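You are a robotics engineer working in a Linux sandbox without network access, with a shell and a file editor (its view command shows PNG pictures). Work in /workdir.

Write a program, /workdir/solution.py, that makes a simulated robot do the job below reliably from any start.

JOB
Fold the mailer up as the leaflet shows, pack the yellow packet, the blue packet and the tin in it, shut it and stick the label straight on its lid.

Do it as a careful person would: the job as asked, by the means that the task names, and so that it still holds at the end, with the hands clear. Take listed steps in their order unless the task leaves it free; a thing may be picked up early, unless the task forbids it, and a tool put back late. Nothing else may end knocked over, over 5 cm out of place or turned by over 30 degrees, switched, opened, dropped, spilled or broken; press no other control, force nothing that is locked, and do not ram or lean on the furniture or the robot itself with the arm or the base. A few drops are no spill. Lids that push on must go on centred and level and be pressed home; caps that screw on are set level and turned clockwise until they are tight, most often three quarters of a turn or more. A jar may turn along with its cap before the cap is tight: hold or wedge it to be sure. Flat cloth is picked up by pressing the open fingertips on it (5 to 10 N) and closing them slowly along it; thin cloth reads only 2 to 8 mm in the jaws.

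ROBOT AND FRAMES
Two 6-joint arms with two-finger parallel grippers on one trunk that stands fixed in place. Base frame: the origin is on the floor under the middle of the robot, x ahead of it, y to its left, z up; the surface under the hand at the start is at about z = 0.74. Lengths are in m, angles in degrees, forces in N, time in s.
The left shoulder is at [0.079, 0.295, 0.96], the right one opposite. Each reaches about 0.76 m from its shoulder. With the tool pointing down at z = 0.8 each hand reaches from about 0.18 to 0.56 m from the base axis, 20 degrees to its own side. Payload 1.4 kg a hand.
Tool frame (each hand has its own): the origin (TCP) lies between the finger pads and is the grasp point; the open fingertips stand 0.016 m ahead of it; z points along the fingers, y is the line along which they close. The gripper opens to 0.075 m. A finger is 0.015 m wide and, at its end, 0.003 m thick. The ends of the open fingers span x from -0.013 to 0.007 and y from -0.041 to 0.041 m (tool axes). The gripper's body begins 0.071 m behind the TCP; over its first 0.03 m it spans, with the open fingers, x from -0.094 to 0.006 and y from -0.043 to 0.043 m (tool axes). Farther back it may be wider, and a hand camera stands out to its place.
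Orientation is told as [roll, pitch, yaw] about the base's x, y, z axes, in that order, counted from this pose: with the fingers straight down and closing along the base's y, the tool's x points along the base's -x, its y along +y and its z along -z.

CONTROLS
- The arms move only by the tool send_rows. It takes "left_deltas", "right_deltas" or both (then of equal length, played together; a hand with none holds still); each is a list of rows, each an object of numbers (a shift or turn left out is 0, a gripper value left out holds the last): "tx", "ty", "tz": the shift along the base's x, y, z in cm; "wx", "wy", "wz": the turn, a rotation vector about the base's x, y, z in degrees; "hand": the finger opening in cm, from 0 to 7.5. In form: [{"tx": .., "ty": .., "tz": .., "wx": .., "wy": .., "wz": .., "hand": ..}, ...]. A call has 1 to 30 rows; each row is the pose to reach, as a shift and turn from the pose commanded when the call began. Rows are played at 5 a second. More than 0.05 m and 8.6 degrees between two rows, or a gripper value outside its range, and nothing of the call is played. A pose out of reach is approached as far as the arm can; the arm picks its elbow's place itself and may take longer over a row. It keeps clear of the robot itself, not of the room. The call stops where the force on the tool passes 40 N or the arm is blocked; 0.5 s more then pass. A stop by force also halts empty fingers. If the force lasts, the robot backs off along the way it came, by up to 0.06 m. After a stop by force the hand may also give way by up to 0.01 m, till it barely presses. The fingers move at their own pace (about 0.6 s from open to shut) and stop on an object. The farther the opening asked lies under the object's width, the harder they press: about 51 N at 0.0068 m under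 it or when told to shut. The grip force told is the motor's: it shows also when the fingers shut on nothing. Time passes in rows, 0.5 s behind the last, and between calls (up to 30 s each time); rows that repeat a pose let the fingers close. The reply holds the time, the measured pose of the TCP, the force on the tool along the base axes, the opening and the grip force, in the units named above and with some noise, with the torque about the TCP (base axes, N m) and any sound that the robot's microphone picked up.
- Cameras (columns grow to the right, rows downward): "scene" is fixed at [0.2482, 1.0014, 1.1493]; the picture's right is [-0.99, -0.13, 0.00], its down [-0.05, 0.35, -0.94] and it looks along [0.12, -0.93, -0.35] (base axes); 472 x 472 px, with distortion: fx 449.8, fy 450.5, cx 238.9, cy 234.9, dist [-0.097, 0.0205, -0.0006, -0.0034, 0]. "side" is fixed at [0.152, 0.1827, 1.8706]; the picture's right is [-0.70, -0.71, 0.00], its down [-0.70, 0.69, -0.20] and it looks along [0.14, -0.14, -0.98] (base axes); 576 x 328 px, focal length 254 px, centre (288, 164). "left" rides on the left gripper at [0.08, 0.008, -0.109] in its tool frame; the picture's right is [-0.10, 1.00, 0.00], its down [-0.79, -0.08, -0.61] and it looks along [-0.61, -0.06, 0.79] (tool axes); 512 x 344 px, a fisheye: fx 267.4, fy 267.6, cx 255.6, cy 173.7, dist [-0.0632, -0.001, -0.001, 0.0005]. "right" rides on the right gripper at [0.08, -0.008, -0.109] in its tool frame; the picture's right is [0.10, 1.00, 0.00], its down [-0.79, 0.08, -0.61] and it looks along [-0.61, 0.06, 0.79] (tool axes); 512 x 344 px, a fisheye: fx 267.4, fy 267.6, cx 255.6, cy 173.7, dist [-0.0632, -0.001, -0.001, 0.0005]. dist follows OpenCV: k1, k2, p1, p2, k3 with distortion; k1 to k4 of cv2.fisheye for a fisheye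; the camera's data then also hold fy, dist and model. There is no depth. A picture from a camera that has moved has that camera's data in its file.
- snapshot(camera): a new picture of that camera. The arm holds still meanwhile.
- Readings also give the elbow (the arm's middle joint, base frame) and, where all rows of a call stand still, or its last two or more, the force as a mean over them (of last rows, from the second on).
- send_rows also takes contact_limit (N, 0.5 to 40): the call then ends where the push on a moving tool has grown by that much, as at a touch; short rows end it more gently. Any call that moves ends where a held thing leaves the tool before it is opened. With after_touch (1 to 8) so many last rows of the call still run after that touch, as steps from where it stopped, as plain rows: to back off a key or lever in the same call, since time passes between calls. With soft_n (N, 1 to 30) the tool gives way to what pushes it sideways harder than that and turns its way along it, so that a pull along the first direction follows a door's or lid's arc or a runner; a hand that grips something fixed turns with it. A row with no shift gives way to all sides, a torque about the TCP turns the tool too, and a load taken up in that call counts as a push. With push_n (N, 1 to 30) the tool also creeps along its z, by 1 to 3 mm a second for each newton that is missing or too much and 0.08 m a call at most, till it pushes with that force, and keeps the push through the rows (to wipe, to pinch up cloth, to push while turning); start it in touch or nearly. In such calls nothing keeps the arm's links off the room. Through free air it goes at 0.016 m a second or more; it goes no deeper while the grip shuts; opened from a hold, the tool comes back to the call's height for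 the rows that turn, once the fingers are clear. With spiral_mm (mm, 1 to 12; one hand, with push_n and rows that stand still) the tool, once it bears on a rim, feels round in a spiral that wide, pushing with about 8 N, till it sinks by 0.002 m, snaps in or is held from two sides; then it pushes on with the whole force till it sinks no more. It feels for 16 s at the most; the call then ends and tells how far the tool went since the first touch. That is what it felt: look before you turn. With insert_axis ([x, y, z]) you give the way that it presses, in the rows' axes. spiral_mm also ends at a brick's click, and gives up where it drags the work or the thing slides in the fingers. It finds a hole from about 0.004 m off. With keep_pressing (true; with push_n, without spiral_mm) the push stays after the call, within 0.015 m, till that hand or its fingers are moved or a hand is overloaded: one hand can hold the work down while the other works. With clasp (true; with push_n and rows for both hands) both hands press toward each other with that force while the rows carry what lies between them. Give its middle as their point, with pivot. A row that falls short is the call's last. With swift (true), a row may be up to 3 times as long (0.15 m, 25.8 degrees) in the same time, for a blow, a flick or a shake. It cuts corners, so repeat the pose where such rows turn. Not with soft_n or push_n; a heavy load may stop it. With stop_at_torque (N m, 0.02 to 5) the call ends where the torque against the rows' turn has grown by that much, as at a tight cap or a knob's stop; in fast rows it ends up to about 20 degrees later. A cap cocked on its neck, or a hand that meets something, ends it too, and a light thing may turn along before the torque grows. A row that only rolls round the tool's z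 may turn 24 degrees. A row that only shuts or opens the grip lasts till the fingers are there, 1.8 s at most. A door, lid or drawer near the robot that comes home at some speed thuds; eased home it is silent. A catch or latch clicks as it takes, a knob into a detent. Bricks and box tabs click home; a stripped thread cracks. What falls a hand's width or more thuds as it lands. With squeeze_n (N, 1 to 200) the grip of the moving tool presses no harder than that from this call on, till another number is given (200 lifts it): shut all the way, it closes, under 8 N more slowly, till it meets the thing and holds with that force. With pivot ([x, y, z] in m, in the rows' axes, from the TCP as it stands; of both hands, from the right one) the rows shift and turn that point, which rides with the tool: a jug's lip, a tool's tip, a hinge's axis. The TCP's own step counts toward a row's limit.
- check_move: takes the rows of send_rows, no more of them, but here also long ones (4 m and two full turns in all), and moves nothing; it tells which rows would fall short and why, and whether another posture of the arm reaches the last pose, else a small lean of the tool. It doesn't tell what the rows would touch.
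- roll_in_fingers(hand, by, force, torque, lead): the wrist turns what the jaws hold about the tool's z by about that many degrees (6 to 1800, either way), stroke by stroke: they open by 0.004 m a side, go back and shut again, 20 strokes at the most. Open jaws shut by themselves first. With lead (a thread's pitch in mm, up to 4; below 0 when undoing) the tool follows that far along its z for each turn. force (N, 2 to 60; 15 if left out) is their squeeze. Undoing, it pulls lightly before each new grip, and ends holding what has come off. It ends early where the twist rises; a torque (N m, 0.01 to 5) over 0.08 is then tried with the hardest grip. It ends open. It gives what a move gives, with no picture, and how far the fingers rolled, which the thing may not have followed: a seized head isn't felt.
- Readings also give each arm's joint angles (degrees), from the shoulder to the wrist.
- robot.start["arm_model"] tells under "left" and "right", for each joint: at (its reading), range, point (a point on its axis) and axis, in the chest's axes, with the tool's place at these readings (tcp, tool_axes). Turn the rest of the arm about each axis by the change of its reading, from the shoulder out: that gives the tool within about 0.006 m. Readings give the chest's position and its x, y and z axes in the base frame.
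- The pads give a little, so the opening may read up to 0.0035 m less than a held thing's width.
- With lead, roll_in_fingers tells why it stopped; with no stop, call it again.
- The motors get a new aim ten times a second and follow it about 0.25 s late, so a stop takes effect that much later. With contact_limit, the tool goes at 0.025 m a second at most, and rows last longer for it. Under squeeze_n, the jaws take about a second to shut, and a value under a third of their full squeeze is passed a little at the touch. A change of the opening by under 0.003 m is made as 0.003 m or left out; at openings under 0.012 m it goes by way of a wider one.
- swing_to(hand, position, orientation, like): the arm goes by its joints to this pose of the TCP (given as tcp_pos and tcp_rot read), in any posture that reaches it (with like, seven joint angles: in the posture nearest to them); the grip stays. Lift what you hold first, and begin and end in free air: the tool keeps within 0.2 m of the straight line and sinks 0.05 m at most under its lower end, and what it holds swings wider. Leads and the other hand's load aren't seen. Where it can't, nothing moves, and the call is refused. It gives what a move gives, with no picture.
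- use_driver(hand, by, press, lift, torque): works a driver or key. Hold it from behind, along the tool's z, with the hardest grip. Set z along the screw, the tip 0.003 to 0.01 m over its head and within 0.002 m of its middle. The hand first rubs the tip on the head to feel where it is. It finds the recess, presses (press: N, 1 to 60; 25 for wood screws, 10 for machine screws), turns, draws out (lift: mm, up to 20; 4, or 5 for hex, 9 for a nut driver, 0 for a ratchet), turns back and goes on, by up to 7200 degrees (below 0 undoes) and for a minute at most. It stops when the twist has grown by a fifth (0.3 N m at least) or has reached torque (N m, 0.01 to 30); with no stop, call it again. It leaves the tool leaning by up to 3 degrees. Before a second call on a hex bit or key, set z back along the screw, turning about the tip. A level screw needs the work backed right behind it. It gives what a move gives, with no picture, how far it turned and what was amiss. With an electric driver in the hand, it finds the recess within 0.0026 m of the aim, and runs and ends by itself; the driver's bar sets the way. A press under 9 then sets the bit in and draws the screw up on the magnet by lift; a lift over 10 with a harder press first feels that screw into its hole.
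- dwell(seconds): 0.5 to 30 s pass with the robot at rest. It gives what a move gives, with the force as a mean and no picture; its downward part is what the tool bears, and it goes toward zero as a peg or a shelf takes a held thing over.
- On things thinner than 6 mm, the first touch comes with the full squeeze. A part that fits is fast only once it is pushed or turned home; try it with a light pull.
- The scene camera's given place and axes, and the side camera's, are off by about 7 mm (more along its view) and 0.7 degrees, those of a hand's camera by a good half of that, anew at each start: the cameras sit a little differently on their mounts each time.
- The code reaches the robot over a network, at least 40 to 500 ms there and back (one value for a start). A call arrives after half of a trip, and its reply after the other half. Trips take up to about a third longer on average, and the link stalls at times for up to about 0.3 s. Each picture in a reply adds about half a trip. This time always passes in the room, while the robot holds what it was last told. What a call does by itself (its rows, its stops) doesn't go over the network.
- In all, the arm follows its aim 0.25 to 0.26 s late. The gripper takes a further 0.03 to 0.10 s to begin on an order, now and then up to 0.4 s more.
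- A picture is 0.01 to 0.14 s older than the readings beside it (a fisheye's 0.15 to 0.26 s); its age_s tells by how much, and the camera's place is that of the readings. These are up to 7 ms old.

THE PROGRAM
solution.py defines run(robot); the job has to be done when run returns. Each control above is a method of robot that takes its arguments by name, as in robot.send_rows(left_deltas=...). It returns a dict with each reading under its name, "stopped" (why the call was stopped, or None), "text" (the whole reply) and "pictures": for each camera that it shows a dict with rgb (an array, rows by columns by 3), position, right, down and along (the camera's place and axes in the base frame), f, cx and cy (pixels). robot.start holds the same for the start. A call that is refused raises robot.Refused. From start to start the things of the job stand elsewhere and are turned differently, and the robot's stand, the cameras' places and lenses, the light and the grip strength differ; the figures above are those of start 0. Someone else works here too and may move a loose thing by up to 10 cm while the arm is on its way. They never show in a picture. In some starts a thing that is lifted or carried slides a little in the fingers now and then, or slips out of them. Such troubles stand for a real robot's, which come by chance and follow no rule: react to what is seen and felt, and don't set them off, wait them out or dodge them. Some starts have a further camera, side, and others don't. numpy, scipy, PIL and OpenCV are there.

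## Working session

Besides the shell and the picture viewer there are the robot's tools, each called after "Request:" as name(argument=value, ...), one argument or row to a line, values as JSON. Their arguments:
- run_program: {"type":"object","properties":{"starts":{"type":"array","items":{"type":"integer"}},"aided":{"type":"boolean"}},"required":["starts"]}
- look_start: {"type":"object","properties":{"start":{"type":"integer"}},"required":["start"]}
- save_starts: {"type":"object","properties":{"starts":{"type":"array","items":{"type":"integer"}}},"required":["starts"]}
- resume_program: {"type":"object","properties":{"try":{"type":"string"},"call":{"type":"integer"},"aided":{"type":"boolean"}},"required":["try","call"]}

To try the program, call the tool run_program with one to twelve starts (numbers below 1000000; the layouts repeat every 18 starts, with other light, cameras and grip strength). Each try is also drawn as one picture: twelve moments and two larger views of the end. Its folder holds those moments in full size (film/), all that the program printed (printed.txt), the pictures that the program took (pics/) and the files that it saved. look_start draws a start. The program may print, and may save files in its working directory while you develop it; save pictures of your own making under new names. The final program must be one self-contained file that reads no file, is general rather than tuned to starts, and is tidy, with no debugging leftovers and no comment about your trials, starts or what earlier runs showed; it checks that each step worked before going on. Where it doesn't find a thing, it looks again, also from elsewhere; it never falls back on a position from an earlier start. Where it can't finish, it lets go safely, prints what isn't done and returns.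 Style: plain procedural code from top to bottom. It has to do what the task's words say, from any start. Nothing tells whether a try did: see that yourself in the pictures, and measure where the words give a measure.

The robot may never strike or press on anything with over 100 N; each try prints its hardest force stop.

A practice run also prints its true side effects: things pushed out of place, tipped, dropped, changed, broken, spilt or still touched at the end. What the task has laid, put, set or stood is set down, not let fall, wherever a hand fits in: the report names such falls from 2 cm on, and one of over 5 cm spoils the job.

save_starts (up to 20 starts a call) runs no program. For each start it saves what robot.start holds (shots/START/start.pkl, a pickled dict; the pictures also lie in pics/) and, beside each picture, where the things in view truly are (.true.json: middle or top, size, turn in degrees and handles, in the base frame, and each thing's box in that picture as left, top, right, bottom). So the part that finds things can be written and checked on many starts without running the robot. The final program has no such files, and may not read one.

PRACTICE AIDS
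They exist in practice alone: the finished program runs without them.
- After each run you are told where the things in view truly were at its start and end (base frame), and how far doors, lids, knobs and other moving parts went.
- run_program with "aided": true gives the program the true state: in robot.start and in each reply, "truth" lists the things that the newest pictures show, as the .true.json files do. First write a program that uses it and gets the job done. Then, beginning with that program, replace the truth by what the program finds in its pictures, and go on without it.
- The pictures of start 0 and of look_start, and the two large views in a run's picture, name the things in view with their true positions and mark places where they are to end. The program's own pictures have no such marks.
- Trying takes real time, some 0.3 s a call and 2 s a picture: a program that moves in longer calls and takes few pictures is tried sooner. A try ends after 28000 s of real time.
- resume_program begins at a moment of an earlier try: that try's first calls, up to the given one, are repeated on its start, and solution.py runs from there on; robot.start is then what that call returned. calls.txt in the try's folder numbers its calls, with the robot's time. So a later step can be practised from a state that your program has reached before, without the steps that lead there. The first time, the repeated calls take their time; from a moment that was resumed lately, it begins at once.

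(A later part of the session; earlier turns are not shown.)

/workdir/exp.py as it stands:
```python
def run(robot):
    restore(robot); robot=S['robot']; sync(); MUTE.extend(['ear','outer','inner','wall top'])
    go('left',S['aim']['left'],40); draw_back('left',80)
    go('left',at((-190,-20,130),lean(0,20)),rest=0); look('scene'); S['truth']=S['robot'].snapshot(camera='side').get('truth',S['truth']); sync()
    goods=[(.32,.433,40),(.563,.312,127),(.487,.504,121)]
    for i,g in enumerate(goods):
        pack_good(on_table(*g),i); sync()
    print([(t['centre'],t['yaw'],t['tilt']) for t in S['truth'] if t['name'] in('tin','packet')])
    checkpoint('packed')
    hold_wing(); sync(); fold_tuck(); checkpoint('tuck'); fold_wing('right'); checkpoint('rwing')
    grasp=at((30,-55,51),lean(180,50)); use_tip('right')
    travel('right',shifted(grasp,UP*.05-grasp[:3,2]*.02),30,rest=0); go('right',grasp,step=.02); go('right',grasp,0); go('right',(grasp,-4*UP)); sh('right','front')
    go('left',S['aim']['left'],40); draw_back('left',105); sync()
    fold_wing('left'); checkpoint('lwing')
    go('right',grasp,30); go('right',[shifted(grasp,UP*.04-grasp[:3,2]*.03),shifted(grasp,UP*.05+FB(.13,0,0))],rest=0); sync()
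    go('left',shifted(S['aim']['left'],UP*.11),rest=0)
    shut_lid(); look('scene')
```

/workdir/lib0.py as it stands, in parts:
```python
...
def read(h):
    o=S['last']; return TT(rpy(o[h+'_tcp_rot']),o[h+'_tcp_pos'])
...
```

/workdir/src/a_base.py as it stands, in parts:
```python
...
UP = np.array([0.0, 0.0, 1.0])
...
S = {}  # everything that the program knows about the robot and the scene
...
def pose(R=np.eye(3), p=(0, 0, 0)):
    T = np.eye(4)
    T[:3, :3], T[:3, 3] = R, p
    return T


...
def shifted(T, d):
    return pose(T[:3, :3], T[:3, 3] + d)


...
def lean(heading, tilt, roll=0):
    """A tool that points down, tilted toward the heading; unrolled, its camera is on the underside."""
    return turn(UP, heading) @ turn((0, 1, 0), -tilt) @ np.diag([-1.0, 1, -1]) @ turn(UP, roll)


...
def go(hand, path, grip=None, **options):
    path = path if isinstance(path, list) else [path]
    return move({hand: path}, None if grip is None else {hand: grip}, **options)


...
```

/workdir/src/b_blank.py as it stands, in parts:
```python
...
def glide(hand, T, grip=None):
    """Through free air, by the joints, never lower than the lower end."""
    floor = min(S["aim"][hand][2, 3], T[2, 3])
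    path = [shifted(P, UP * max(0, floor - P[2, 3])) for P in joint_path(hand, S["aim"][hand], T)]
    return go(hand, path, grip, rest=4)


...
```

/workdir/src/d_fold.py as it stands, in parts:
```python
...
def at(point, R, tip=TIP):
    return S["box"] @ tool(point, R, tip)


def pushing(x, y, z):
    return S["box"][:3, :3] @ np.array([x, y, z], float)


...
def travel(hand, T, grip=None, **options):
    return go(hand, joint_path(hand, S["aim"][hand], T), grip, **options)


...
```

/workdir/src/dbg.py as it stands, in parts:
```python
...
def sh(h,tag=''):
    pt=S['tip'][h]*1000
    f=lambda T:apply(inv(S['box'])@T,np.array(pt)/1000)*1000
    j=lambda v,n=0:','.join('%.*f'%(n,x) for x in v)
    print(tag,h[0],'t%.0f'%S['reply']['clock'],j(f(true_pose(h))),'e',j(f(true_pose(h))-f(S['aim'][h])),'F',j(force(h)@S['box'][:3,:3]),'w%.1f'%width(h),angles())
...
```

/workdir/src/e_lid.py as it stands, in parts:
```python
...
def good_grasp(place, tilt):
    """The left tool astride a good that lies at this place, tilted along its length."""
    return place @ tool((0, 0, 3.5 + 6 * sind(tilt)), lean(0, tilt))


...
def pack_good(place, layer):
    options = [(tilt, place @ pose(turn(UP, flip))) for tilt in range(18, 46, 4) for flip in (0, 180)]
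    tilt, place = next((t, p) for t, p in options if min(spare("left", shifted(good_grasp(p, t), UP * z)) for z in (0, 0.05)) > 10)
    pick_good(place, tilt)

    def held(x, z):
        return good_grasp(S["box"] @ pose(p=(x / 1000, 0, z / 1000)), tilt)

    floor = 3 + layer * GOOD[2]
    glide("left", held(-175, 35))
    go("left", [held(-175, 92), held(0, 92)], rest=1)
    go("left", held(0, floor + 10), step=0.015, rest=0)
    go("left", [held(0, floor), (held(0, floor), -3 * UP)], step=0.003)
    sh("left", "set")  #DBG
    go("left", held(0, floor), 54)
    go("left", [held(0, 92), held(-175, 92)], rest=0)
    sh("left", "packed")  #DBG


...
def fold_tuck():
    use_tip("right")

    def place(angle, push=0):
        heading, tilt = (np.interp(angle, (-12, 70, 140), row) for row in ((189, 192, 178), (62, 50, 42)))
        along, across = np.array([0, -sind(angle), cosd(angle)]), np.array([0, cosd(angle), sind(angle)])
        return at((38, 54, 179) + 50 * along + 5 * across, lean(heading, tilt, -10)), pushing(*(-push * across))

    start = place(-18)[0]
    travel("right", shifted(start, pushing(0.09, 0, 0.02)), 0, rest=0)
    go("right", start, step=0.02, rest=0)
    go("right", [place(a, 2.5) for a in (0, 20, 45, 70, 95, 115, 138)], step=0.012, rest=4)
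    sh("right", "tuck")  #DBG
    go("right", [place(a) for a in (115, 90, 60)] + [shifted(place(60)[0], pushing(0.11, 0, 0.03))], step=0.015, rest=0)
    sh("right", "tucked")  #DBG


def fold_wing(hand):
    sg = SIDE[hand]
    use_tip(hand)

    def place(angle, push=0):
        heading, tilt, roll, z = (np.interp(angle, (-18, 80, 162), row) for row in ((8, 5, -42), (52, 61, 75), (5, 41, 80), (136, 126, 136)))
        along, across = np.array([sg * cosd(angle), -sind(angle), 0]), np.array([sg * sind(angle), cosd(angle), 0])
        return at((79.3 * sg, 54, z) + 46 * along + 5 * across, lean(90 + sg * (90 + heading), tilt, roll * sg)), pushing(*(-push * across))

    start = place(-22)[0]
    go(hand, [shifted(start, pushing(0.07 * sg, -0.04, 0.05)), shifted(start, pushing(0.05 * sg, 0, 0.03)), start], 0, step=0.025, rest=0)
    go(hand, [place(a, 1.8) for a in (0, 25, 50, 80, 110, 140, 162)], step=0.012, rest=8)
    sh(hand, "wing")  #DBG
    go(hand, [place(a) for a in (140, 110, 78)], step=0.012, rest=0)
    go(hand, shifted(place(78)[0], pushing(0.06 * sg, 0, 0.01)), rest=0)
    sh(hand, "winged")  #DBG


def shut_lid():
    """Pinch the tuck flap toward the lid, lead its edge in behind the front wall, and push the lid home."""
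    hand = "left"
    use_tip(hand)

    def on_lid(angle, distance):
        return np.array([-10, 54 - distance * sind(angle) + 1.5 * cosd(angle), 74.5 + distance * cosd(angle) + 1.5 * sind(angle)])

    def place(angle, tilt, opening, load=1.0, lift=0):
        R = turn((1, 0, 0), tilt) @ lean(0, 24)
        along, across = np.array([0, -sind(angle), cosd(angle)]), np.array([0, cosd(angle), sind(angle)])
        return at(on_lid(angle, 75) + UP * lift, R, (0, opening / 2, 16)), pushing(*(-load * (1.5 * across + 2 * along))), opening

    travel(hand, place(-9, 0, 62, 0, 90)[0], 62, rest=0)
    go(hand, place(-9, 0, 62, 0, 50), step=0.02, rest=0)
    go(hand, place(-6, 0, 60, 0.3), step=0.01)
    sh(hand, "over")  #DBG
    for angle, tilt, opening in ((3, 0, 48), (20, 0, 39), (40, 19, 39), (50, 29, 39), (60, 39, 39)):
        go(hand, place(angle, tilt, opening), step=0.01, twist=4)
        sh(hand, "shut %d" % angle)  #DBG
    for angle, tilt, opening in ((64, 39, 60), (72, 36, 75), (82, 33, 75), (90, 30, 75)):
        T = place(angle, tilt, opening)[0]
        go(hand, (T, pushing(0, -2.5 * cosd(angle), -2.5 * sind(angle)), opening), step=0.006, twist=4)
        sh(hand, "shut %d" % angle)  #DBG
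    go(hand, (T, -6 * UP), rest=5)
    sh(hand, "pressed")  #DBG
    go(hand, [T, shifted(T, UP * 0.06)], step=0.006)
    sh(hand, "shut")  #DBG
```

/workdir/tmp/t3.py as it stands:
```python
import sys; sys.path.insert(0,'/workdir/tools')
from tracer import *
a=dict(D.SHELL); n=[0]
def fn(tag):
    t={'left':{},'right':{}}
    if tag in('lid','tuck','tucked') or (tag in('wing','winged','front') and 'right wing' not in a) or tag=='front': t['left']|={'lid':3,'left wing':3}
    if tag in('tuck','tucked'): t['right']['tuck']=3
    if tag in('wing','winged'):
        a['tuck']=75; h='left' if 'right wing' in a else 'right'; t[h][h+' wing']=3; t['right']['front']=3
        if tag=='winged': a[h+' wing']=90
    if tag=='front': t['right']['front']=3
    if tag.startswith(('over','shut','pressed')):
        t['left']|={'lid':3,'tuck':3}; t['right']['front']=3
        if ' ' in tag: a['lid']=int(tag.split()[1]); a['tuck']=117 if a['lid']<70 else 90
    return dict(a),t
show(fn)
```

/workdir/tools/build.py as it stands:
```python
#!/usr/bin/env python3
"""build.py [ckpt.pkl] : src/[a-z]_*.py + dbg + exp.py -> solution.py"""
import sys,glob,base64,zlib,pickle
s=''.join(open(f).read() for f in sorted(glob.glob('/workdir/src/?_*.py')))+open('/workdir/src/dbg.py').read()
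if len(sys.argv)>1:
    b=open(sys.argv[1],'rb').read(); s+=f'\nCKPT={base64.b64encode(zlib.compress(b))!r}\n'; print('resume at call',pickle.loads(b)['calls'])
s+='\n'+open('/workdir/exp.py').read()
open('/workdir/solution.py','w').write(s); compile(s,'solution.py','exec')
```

```bash
cd /workdir; python3 - <<'E'
s=open('src/e_lid.py').read()
s=s.replace('''    def held(x, z):
        return good_grasp(S["box"] @ pose(p=(x / 1000, 0, z / 1000)), tilt)
''','''    def held(x, z, y=0):
        return good_grasp(S["box"] @ pose(p=np.array([x, y, z]) / 1000), tilt)
''')
s=s.replace('''    glide("left", held(-175, 35))
    go("left", [held(-175, 92), held(0, 92)], rest=1)''','''    glide("left", held(-270, 35))
    go("left", [held(-175, 35, -8), held(-175, 92, -8), held(0, 92, -2)], rest=1)''')
s=s.replace("go(\"left\", [held(0, 92), held(-175, 92)], rest=0)","go(\"left\", [held(0, 92, -2), held(-130, 92, -8), held(-270, 70)], rest=0)")
s=s.replace("((189, 192, 178), (62, 50, 42))","((180, 186, 174), (62, 52, 46))")
s=s.replace('''    travel("right", shifted(start, pushing(0.09, 0, 0.02)), 0, rest=0)
    go("right", start, step=0.02, rest=0)''','''    travel("right", shifted(start, pushing(0.065, -0.04, 0)), 0, rest=0)
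    go("right", [shifted(start, pushing(0.055, 0, 0)), start], step=0.02, rest=0)''')
s=s.replace("pushing(0.11, 0, 0.03)","pushing(0.12, 0, 0)")
s=s.replace("[shifted(start, pushing(0.07 * sg, -0.04, 0.05)), shifted(start, pushing(0.05 * sg, 0, 0.03)), start]","[shifted(start, pushing(0.055 * sg, -0.04, 0.005)), shifted(start, pushing(0.045 * sg, 0, 0.005)), start]")
s=s.replace("((8, 5, -42), (52, 61, 75)","((3, 2, -42), (54, 62, 75)")
s=s.replace("pushing(0.06 * sg, 0, 0.01)), rest=0)\n    sh(hand, \"winged\")","pushing(0.06 * sg, 0, 0)), rest=0)\n    sh(hand, \"winged\")")
s=s.replace("@ lean(0, 24)","@ lean(0, np.interp(angle, (0, 40), (34, 22)))")
s=s.replace('''    travel(hand, place(-9, 0, 62, 0, 90)[0], 62, rest=0)
    go(hand, place(-9, 0, 62, 0, 50), step=0.02, rest=0)
    go(hand, place(-6, 0, 60, 0.3), step=0.01)''','''    above = place(-9, 6, 62, 0, 72)[0]
    go(hand, [shifted(above, pushing(-0.12, 0, 0)), above], 62, rest=0)
    go(hand, place(-9, 3, 62, 0, 45), step=0.02, rest=0)
    go(hand, place(-6, 0, 60, 0.3), step=0.01)''')
s=s.replace("((64, 39, 60), (72, 36, 75)","((61, 36, 75), (72, 36, 75)")
open('src/e_lid.py','w').write(s)
s=open('exp.py').read()
s=s.replace("    go('left',shifted(S['aim']['left'],UP*.11),rest=0)\n","")
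s=s.replace("    goods=","    go('right',at((210,-30,130),lean(180,45,20)),rest=0)\n    goods=")
open('exp.py','w').write(s)
E
python3 tools/build.py runs/053_start5/ck_seated.pkl;  python3 tools/dry.py; python3 tmp/t3.py | cut -c1-150 | head -20
```

```text
resume at call 217
limits: 0 [] [] {'left': 17, 'right': 26}
picked     l card=4(left top)@0  l table=50@0  l plate=41@5  l joint=28(q3)@6  r card=39(tuck)@18  r joint=42(q4)@27
set        l card=5(base)@47  l table=55@46  l plate=42@5  l joint=17(q6)@24  r joint=42(q4)@0
packed     l card=4(lid)@0  l table=55@0  l joint=17(q6)@20  r joint=42(q4)@0
picked     l card=26(left wing)@6  l table=52@14  l joint=19(q6)@0  r joint=42(q4)@0
set        l card=10(lid)@37  l joint=17(q6)@14  r joint=42(q4)@0
packed     l card=4(lid)@0  l joint=17(q6)@19  r joint=42(q4)@0
picked     l card=51(left wing)@9  l table=52@42  l joint=20(q6)@42  r joint=42(q4)@0
set        l card=11(lid)@63  l joint=17(q6)@41  r joint=42(q4)@0
packed     l card=5(lid)@0  l joint=17(q6)@18  r joint=42(q4)@0
lid        l card=30(tuck)@40  l joint=19(q4)@33  r joint=42(q4)@0
tuck       l card=30(tuck)@0  l joint=31(q6)@0  r card=20(right wing)@23  r joint=28(far)@13
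tucked     l card=30(tuck)@0  l joint=31(q6)@0  r card=29(right wing)@0  r joint=25(q4)@11
wing       l card=30(tuck)@0  l joint=31(q6)@0  r card=13(lid)@27  r joint=27(q4)@6
winged     l card=30(tuck)@0  l joint=31(q6)@0  r card=16(lid)@0  r joint=27(q5)@14
front      l card=30(tuck)@0  l joint=31(q6)@0  r card=-2(right wing)@8  r table=49@15  r joint=29(q5)@0
wing       l card=13(lid)@54  l joint=10(q6)@30  r card=2(right wing)@0  r table=49@0  r joint=48(q5)@0  hands=59@52
winged     l card=16(lid)@0  l joint=18(q4)@14  r card=2(right wing)@0  r table=49@0  r joint=48(q5)@0  hands=59@1
over       l card=34(left wing)@21  l joint=18(q4)@0  r card=2(right wing)@0  r table=49@0  r joint=40(q5)@11
shut 3     l card=39(left wing)@0  l joint=42(q4)@0  r joint=40(q5)@0
shut 20    l card=44(left wing)@0  l joint=41(q4)@0  r joint=40(q5)@0
```

Request:
resume_program(
  try="053_start5",
  call=217,
  aided=true,
)

```text
start 5: the program ran to its end; ended at 731 s after 78 calls; force stops 0; side effects: tin was let fall 3 cm into its place; picture: runs/054_start5/film.png
truly, at the start (base frame, m): mailer middle [0.397, -0.002, 0.741], turned 6.0 degrees; packet middle [0.563, 0.312, 0.748], turned 127.0 degrees; mailer inside top [0.397, 0.002, 0.743], turned 6.0 degrees; packet middle [0.331, 0.41, 0.748], turned 55.0 degrees; tin middle [0.487, 0.504, 0.748], turned 121.0 degrees; label middle [0.266, -0.317, 0.815], turned -97.0 degrees; label feeder middle [0.304, -0.322, 0.777], turned -97.0 degrees; mailer tuck flap middle [0.369, 0.261, 0.741], turned to -0.0 degrees (shut 90.0, open 0.0); mailer left lid wing middle [0.272, 0.164, 0.741], turned to 0.0 degrees (shut 90.0, open 0.0); mailer lid middle [0.378, 0.176, 0.741], turned to -0.0 degrees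 (shut 90.0, open 0.0); mailer left back ear middle [0.277, 0.074, 0.741], turned to 0.0 degrees (shut 90.0, open 0.0); mailer back wall middle [0.388, 0.088, 0.741], turned to -0.0 degrees (shut 90.0, open 0.0); mailer right lid wing middle [0.484, 0.187, 0.741], turned to 0.0 degrees (shut 90.0, open 0.0); mailer right back ear middle [0.499, 0.098, 0.741], turned to 0.0 degrees (shut 90.0, open 0.0); mailer left outer wall middle [0.27, -0.016, 0.741], turned to -0.0 degrees (shut 90.0, open 0.0); mailer left front ear middle [0.296, -0.103, 0.741], turned to -0.0 degrees (shut 90.0, open 0.0)
truly, at the end (base frame, m): mailer middle [0.505, 0.108, 0.795], turned -48.0 degrees; packet middle [0.586, 0.304, 0.748], turned 125.0 degrees; mailer inside top [0.506, 0.109, 0.791], turned -48.0 degrees; packet middle [0.524, 0.104, 0.767], turned -48.0 degrees; tin middle [0.423, 0.245, 0.748], turned -76.0 degrees; label middle [0.266, -0.317, 0.815], turned -97.0 degrees; mailer front wall middle [0.528, 0.128, 0.852], turned to 89.5 degrees (shut 90.0, open 0.0); mailer left front ear middle [0.471, 0.195, 0.828], turned to 89.5 degrees (shut 90.0, open 0.0); mailer left inner wall middle [0.477, 0.195, 0.798], turned to 93.1 degrees (shut 90.0, open 0.0); mailer left outer wall middle [0.472, 0.2, 0.798], turned to 89.6 degrees (shut 90.0, open 0.0); mailer right inner wall middle [0.588, 0.07, 0.798], turned to 93.3 degrees (shut 90.0, open 0.0); mailer right outer wall middle [0.593, 0.064, 0.798], turned to 89.6 degrees (shut 90.0, open 0.0); mailer back wall middle [0.536, 0.135, 0.745], turned to 90.1 degrees (shut 90.0, open 0.0); mailer left wall top middle [0.501, 0.222, 0.801], turned to 86.3 degrees (shut 90.0, open 0.0); mailer left back ear middle [0.474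, 0.198, 0.768], turned to 89.5 degrees (shut 90.0, open 0.0); mailer right wall top middle [0.618, 0.091, 0.801], turned to 86.1 degrees (shut 90.0, open 0.0)
truly, parts that move: mailer tuck flap turns from 90 (shut) to 0 (open) degrees: -0 at the start, -0 to 46 on the way, 37.2 at the end; mailer left lid wing turns from 90 (shut) to 0 (open) degrees: 0 at the start, 0 to 0.9 on the way, 0.4 at the end; mailer lid turns from 90 (shut) to 0 (open) degrees: -0 at the start, -2.6 to 12.6 on the way, 1.6 at the end; mailer left back ear turns from 90 (shut) to 0 (open) degrees: 0 at the start, 0 to 95.3 on the way, 89.5 at the end; mailer back wall turns from 90 (shut) to 0 (open) degrees: -0 at the start, -0 to 90.1 on the way, 90.1 at the end; mailer right lid wing turns from 90 (shut) to 0 (open) degrees: 0 at the start, -1.1 to 0 on the way, -1 at the end; mailer right back ear turns from 90 (shut) to 0 (open) degrees: 0 at the start, 0 to 0 on the way, 0 at the end; mailer left outer wall turns from 90 (shut) to 0 (open) degrees: -0 at the start, -0 to 90.5 on the way, 89.6 at the end
 shoulder); short by 0.01 m and 2.0 degrees)
#DBG stop right None ['row 1 (row 1: joint 4 at its end (1 is at the shoulder); short by 0.01 m and 2.0 degrees)']
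#DBG limit right [  26.   80.   14.  101.   42. -110.]
#DBG limit right [  25.   79.   14.  106.   43. -114.]
#DBG limit right [  23.   80.   14.  108.   43. -118.]
#DBG limit right [  20.   80.   14.  110.   44. -121.]
#DBG limit right [  18.   81.   14.  111.   45. -124.]
#DBG limit right [  16.   81.   14.  113.   46. -127.]
!! right hand out of reach, approached as far as the arm can: row 1 (row 1: joint 4 at its end (1 is at the shoulder); short by 0.013 m and 2.0 degrees)
#DBG stop right None ['row 1 (row 1: joint 4 at its end (1 is at the shoulder); short by 0.013 m and 2.0 degrees)']
over l t712 -9,30,143 e 1,-3,-6 F 0,-0,1 w59.0 fw=90 |505 108 795 -48 t85
shut 3 l t713 -13,17,138 e -3,-10,-12 F -0,0,0 w48.0 fw=90 bw=90 |505 108 795 -48 t85
shut 20 l t715 -14,2,131 e -4,-8,-14 F -2,-1,-0 w39.1 fw=90 bw=90 |505 108 795 -48 t85
shut 40 l t717 -11,-4,123 e -1,8,-4 F -1,2,3 w38.9 fw=90 bw=90 |505 108 795 -48 t85
shut 50 l t719 -5,3,129 e 5,23,15 F -1,5,5 w38.6 fw=90 bw=90 |505 108 795 -48 t85
shut 60 l t721 -1,7,134 e 9,32,33 F -4,5,8 w38.3 fw=90 bw=90 |505 108 795 -48 t85
shut 61 l t723 -4,9,131 e 6,50,40 F -5,11,9 w73.7 fw=90 bw=90 |505 108 795 -48 t85
shut 72 l t725 -0,7,124 e 10,54,47 F -6,11,11 w73.6 fw=90 bw=90 |505 108 795 -48 t85
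shut 82 l t727 2,4,113 e 12,56,47 F -7,10,11 w73.6 fw=90 bw=90 |505 108 795 -48 t85
!! left hand out of reach, approached as far as the arm can: row 1 (row 1: the arm would meet the other arm; short by 0.003 m and 1.0 degrees)
#DBG stop left None ['row 1 (row 1: the arm would meet the other arm; short by 0.003 m and 1.0 degrees)']
shut 90 l t728 2,4,113 e 0,0,0 F -6,10,11 w73.6 fw=90 bw=90 |505 108 795 -48 t85
!! left hand out of reach, approached as far as the arm can: row 1 (row 1: the arm would meet the other arm; short by 0.033 m and 7.0 degrees)
#DBG stop left None ['row 1 (row 1: the arm would meet the other arm; short by 0.033 m and 7.0 degrees)']
pressed l t729 2,4,113 e 0,0,0 F -7,9,10 w73.6 fw=90 bw=90 |505 108 795 -48 t85
!! left hand out of reach, approached as far as the arm can: row 1 (row 1: the arm would meet the other arm; short by 0.012 m and 2.0 degrees)
#DBG stop left None ['row 1 (row 1: the arm would meet the other arm; short by 0.012 m and 2.0 degrees)']
shut l t730 2,4,113 e 0,0,0 F -6,9,10 w73.6 fw=90 bw=90 |505 108 795 -48 t85
!! taken
```

```bash
cd /workdir; cat runs/054_start5/printed.txt | cut -c1-260 | head -120
```

```text
!! taken
!! taken
picked l t557 -319,-55,3 e 0,-2,-2 F 0,-0,0 w44.7  |396 123 741 -85 t0
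!! the left forearm leant on something, up to 12 N
!! the left forearm leant on something, up to 8 N
set l t574 10,24,23 e 10,24,15 F 1,1,5 w44.7 bw=86 fw=89 |401 123 755 -88 t14
packed l t578 -267,0,75 e 3,0,-1 F 2,-2,-1 w54.7 bw=89 fw=89 tf=46 |349 310 750 -90 t9
picked l t590 -5,216,21 e 3,5,16 F -0,-1,6 w0.0 lid=-3 tf=37 bw=89 fw=89 |412 314 807 -91 t87
#DBG limit left [ -37.   46.   82.   61.   77. -122.]
#DBG limit left [ -40.   45.   83.   62.   77. -127.]
#DBG limit left [ -42.   45.   84.   63.   77. -132.]
#DBG limit left [ -45.   44.   86.   63.   77. -137.]
!! left hand out of reach, approached as far as the arm can: row 14 (row 14: joint 6 at its end (1 is at the shoulder); short by 0.013 m and 2.0 degrees)
#DBG stop left None ['row 14 (row 14: joint 6 at its end (1 is at the shoulder); short by 0.013 m and 2.0 degrees)']
#DBG limit left [ -35.   41.   91.   57.   77. -121.]
#DBG limit left [ -35.   36.  100.   54.   76. -124.]
#DBG limit left [ -34.   31.  109.   51.   75. -126.]
#DBG limit left [ -34.   27.  106.   57.   75. -126.]
#DBG limit left [ -34.   25.  103.   63.   75. -126.]
#DBG limit left [ -30.   21.  108.   60.   75. -122.]
!! left hand out of reach, approached as far as the arm can: row 1 (row 1: joint 6 at its end (1 is at the shoulder); short by 0.019 m and 3.0 degrees)
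#DBG stop left None ['row 1 (row 1: joint 6 at its end (1 is at the shoulder); short by 0.019 m and 3.0 degrees)']
set l t603 -1,3,26 e -1,3,2 F -0,-2,5 w0.0 bw=90 fw=89 |420 240 795 -74 t82
#DBG limit left [ -28.   19.  111.   59.   74. -120.]
#DBG limit left [ -32.   23.  106.   60.   75. -124.]
#DBG limit left [ -36.   27.  102.   62.   76. -128.]
#DBG limit left [ -39.   31.   96.   64.   76. -131.]
#DBG limit left [ -42.   36.   90.   67.   77. -134.]
#DBG limit left [ -45.   41.   83.   70.   77. -137.]
!! left hand out of reach, approached as far as the arm can: row 7 (row 7: joint 6 at its end (1 is at the shoulder); short by 0.006 m and 0.0 degrees)
#DBG stop left None ['row 7 (row 7: joint 6 at its end (1 is at the shoulder); short by 0.006 m and 0.0 degrees)']
packed l t607 -125,-3,95 e 0,0,0 F 2,-1,0 w54.5 fw=89 bw=90 |428 242 795 -78 t82
picked l t623 -250,107,5 e -0,-2,-0 F 0,0,1 w45.4 bw=90 tf=37 |428 242 795 -78 t82
set l t644 -4,-3,41 e -4,-3,0 F -1,-0,3 w45.4 bw=90 fw=90 tf=37 |502 107 795 -47 t85
packed l t649 -271,-4,78 e -1,-4,2 F 1,-4,-0 w54.4 fw=90 bw=90 |505 108 795 -48 t85
[([0.586, 0.304, 0.748], 125.0, 0), ([0.524, 0.104, 0.767], -48.0, 85), ([0.423, 0.245, 0.748], -76.0, 0)]
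CK packed 255
#DBG limit left [-16.   9. 135.   6.  45. 120.]
#DBG limit left [-16.   9. 136.   5.  44. 125.]
#DBG limit left [-15.   8. 136.   4.  43. 130.]
!! left hand out of reach, approached as far as the arm can: row 18 (row 18: joint 6 at its end (1 is at the shoulder); short by 0.006 m and 6.0 degrees)
#DBG stop left None ['row 18 (row 18: joint 6 at its end (1 is at the shoulder); short by 0.006 m and 6.0 degrees)']
#DBG limit left [-14.  12. 135.   2.  45. 123.]
#DBG limit left [-11.  15. 135.  -4.  47. 128.]
#DBG limit left [ -8.  18. 135.  -9.  48. 134.]
#DBG limit left [ -6.  22. 134. -14.  49. 139.]
#DBG limit left [ -3.  25. 133. -19.  51. 143.]
!! left hand out of reach, approached as far as the arm can: row 1 (row 1: joint 6 at its end (1 is at the shoulder); short by 0.02 m and 2.0 degrees)
#DBG stop left None ['row 1 (row 1: joint 6 at its end (1 is at the shoulder); short by 0.02 m and 2.0 degrees)']
#DBG limit left [-12.  14. 135.  -2.  46. 127.]
#DBG limit left [ -7.  19. 134. -11.  48. 135.]
#DBG limit left [ -3.  25. 133. -19.  51. 143.]
#DBG limit left [ -3.  25. 133. -19.  51. 143.]
#DBG limit left [ -3.  25. 133. -19.  51. 143.]
#DBG limit left [ -3.  25. 133. -19.  51. 143.]
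!! left hand out of reach, approached as far as the arm can: row 1 (row 1: joint 6 at its end (1 is at the shoulder); short by 0.032 m and 3.0 degrees)
#DBG stop left None ['row 1 (row 1: joint 6 at its end (1 is at the shoulder); short by 0.032 m and 3.0 degrees)']
#DBG limit left [-12.  14. 135.  -2.  46. 127.]
#DBG limit left [ -7.  19. 134. -11.  48. 135.]
#DBG limit left [ -3.  25. 133. -19.  51. 143.]
!! left hand out of reach, approached as far as the arm can: row 1 (row 1: joint 6 at its end (1 is at the shoulder); short by 0.032 m and 5.0 degrees)
#DBG stop left None ['row 1 (row 1: joint 6 at its end (1 is at the shoulder); short by 0.032 m and 5.0 degrees)']
lid l t665 -149,53,174 e 0,0,0 F -1,-0,-0 w0.0 fw=90 bw=90 |505 108 795 -48 t85
#DBG limit right [  19.   52.   53.   89.   39. -102.]
#DBG limit right [  20.   55.   48.   94.   39. -107.]
#DBG limit right [  20.   58.   43.   98.   38. -111.]
#DBG limit right [  20.   61.   38.  103.   38. -116.]
#DBG limit right [  20.   63.   33.  107.   37. -121.]
#DBG limit right [  20.   66.   28.  112.   36. -125.]
#DBG limit right [  20.   69.   24.  116.   36. -130.]
#DBG limit right [  21.   72.   19.  121.   35. -134.]
#DBG limit right [  21.   75.   14.  125.   34. -139.]
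!! right hand out of reach, approached as far as the arm can: row 13 (row 13: joint 4 at its end (1 is at the shoulder); short by 0.005 m and 4.0 degrees)
#DBG stop right None ['row 13 (row 13: joint 4 at its end (1 is at the shoulder); short by 0.005 m and 4.0 degrees)']
#DBG limit right [  20.   60.   39.   97.   38. -108.]
#DBG limit right [  20.   72.   14.  111.   38. -110.]
#DBG limit right [  21.   73.   14.  111.   37. -112.]
#DBG limit right [  21.   73.   14.  112.   37. -114.]
#DBG limit right [  21.   73.   14.  113.   36. -116.]
#DBG limit right [  21.   73.   14.  114.   36. -118.]
#DBG limit right [  22.   74.   14.  115.   35. -121.]
#DBG limit right [  22.   74.   14.  116.   35. -123.]
#DBG limit right [  22.   74.   14.  117.   34. -126.]
#DBG limit right [  22.   74.   14.  119.   34. -128.]
#DBG limit right [  22.   75.   14.  120.   34. -131.]
#DBG limit right [  23.   75.   14.  121.   34. -133.]
#DBG limit right [  23.   75.   14.  122.   33. -136.]
#DBG limit right [  24.   75.   14.  121.   33. -134.]
#DBG limit right [  26.   75.   14.  119.   32. -131.]
#DBG limit right [  27.   74.   14.  117.   31. -129.]
!! right hand out of reach, approached as far as the arm can: row 1 (row 1: joint 4 at its end (1 is at the shoulder); short by 0.016 m and 2.0 degrees)
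#DBG stop right None ['row 1 (row 1: joint 4 at its end (1 is at the shoulder); short by 0.016 m and 2.0 degrees)']
#DBG limit right [  21.   57.   44.   94.   39. -107.]
#DBG limit right [  21.   63.   32.  100.   38. -108.]
#DBG limit right [  21.   72.   14.  110.   38. -109.]
#DBG limit right [  22.   72.   14.  110.   37. -110.]
#DBG limit right [  22.   72.   14.  110.   37. -111.]
#DBG limit right [  23.   72.   14.  111.   37. -112.]
#DBG limit right [  23.   72.   14.  111.   36. -113.]
#DBG limit right [  24.   73.   14.  111.   36. -114.]
#DBG limit right [  24.   73.   14.  112.   36. -115.]
#DBG limit right [  24.   73.   14.  112.   35. -117.]
#DBG limit right [  25.   73.   14.  113.   35. -118.]
#DBG limit right [  25.   73.   14.  113.   35. -119.]
#DBG limit right [  25.   73.   14.  114.   34. -121.]
#DBG limit right [  26.   73.   14.  115.   34. -122.]
#DBG limit right [  26.   73.   14.  115.   34. -123.]
#DBG limit right [  26.   73.   14.  116.   34. -125.]
#DBG limit right [  26.   73.   14.  116.   33. -126.]
#DBG limit right [  27.   73.   14.  117.   33. -128.]
#DBG limit right [  27.   74.   14.  118.   33. -129.]
#DBG limit right [  27.   73.   14.  118.   34. -129.]
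#DBG limit right [  27.   73.   14.  118.   36. -130.]
#DBG limit right [  27.   73.   14.  118.   37. -130.]
#DBG limit right [  27.   73.   14.  118.   39. -130.]
#DBG limit right [  28.   73.   14.  117.   40. -130.]
#DBG limit right [  28.   73.   14.  116.   42. -130.]
#DBG limit right [  28.   73.   14.  113.   42. -126.]
#DBG limit right [  28.   74.   14.  110.   42. -123.]
#DBG limit right [  28.   74.   14.  107.   43. -120.]
```

```bash
cd /workdir; wc -l src/*.py exp.py tools/*.py
```

```text
  352 src/a_base.py
  198 src/b_blank.py
   43 src/c_model.py
  264 src/d_fold.py
   54 src/dbg.py
  117 src/e_lid.py
   17 exp.py
    8 tools/build.py
  116 tools/design.py
   30 tools/dry.py
   62 tools/fit0.py
   22 tools/fit1.py
   30 tools/geo.py
   25 tools/layouts.py
   16 tools/sheet.py
   44 tools/tracer.py
 1398 total
```

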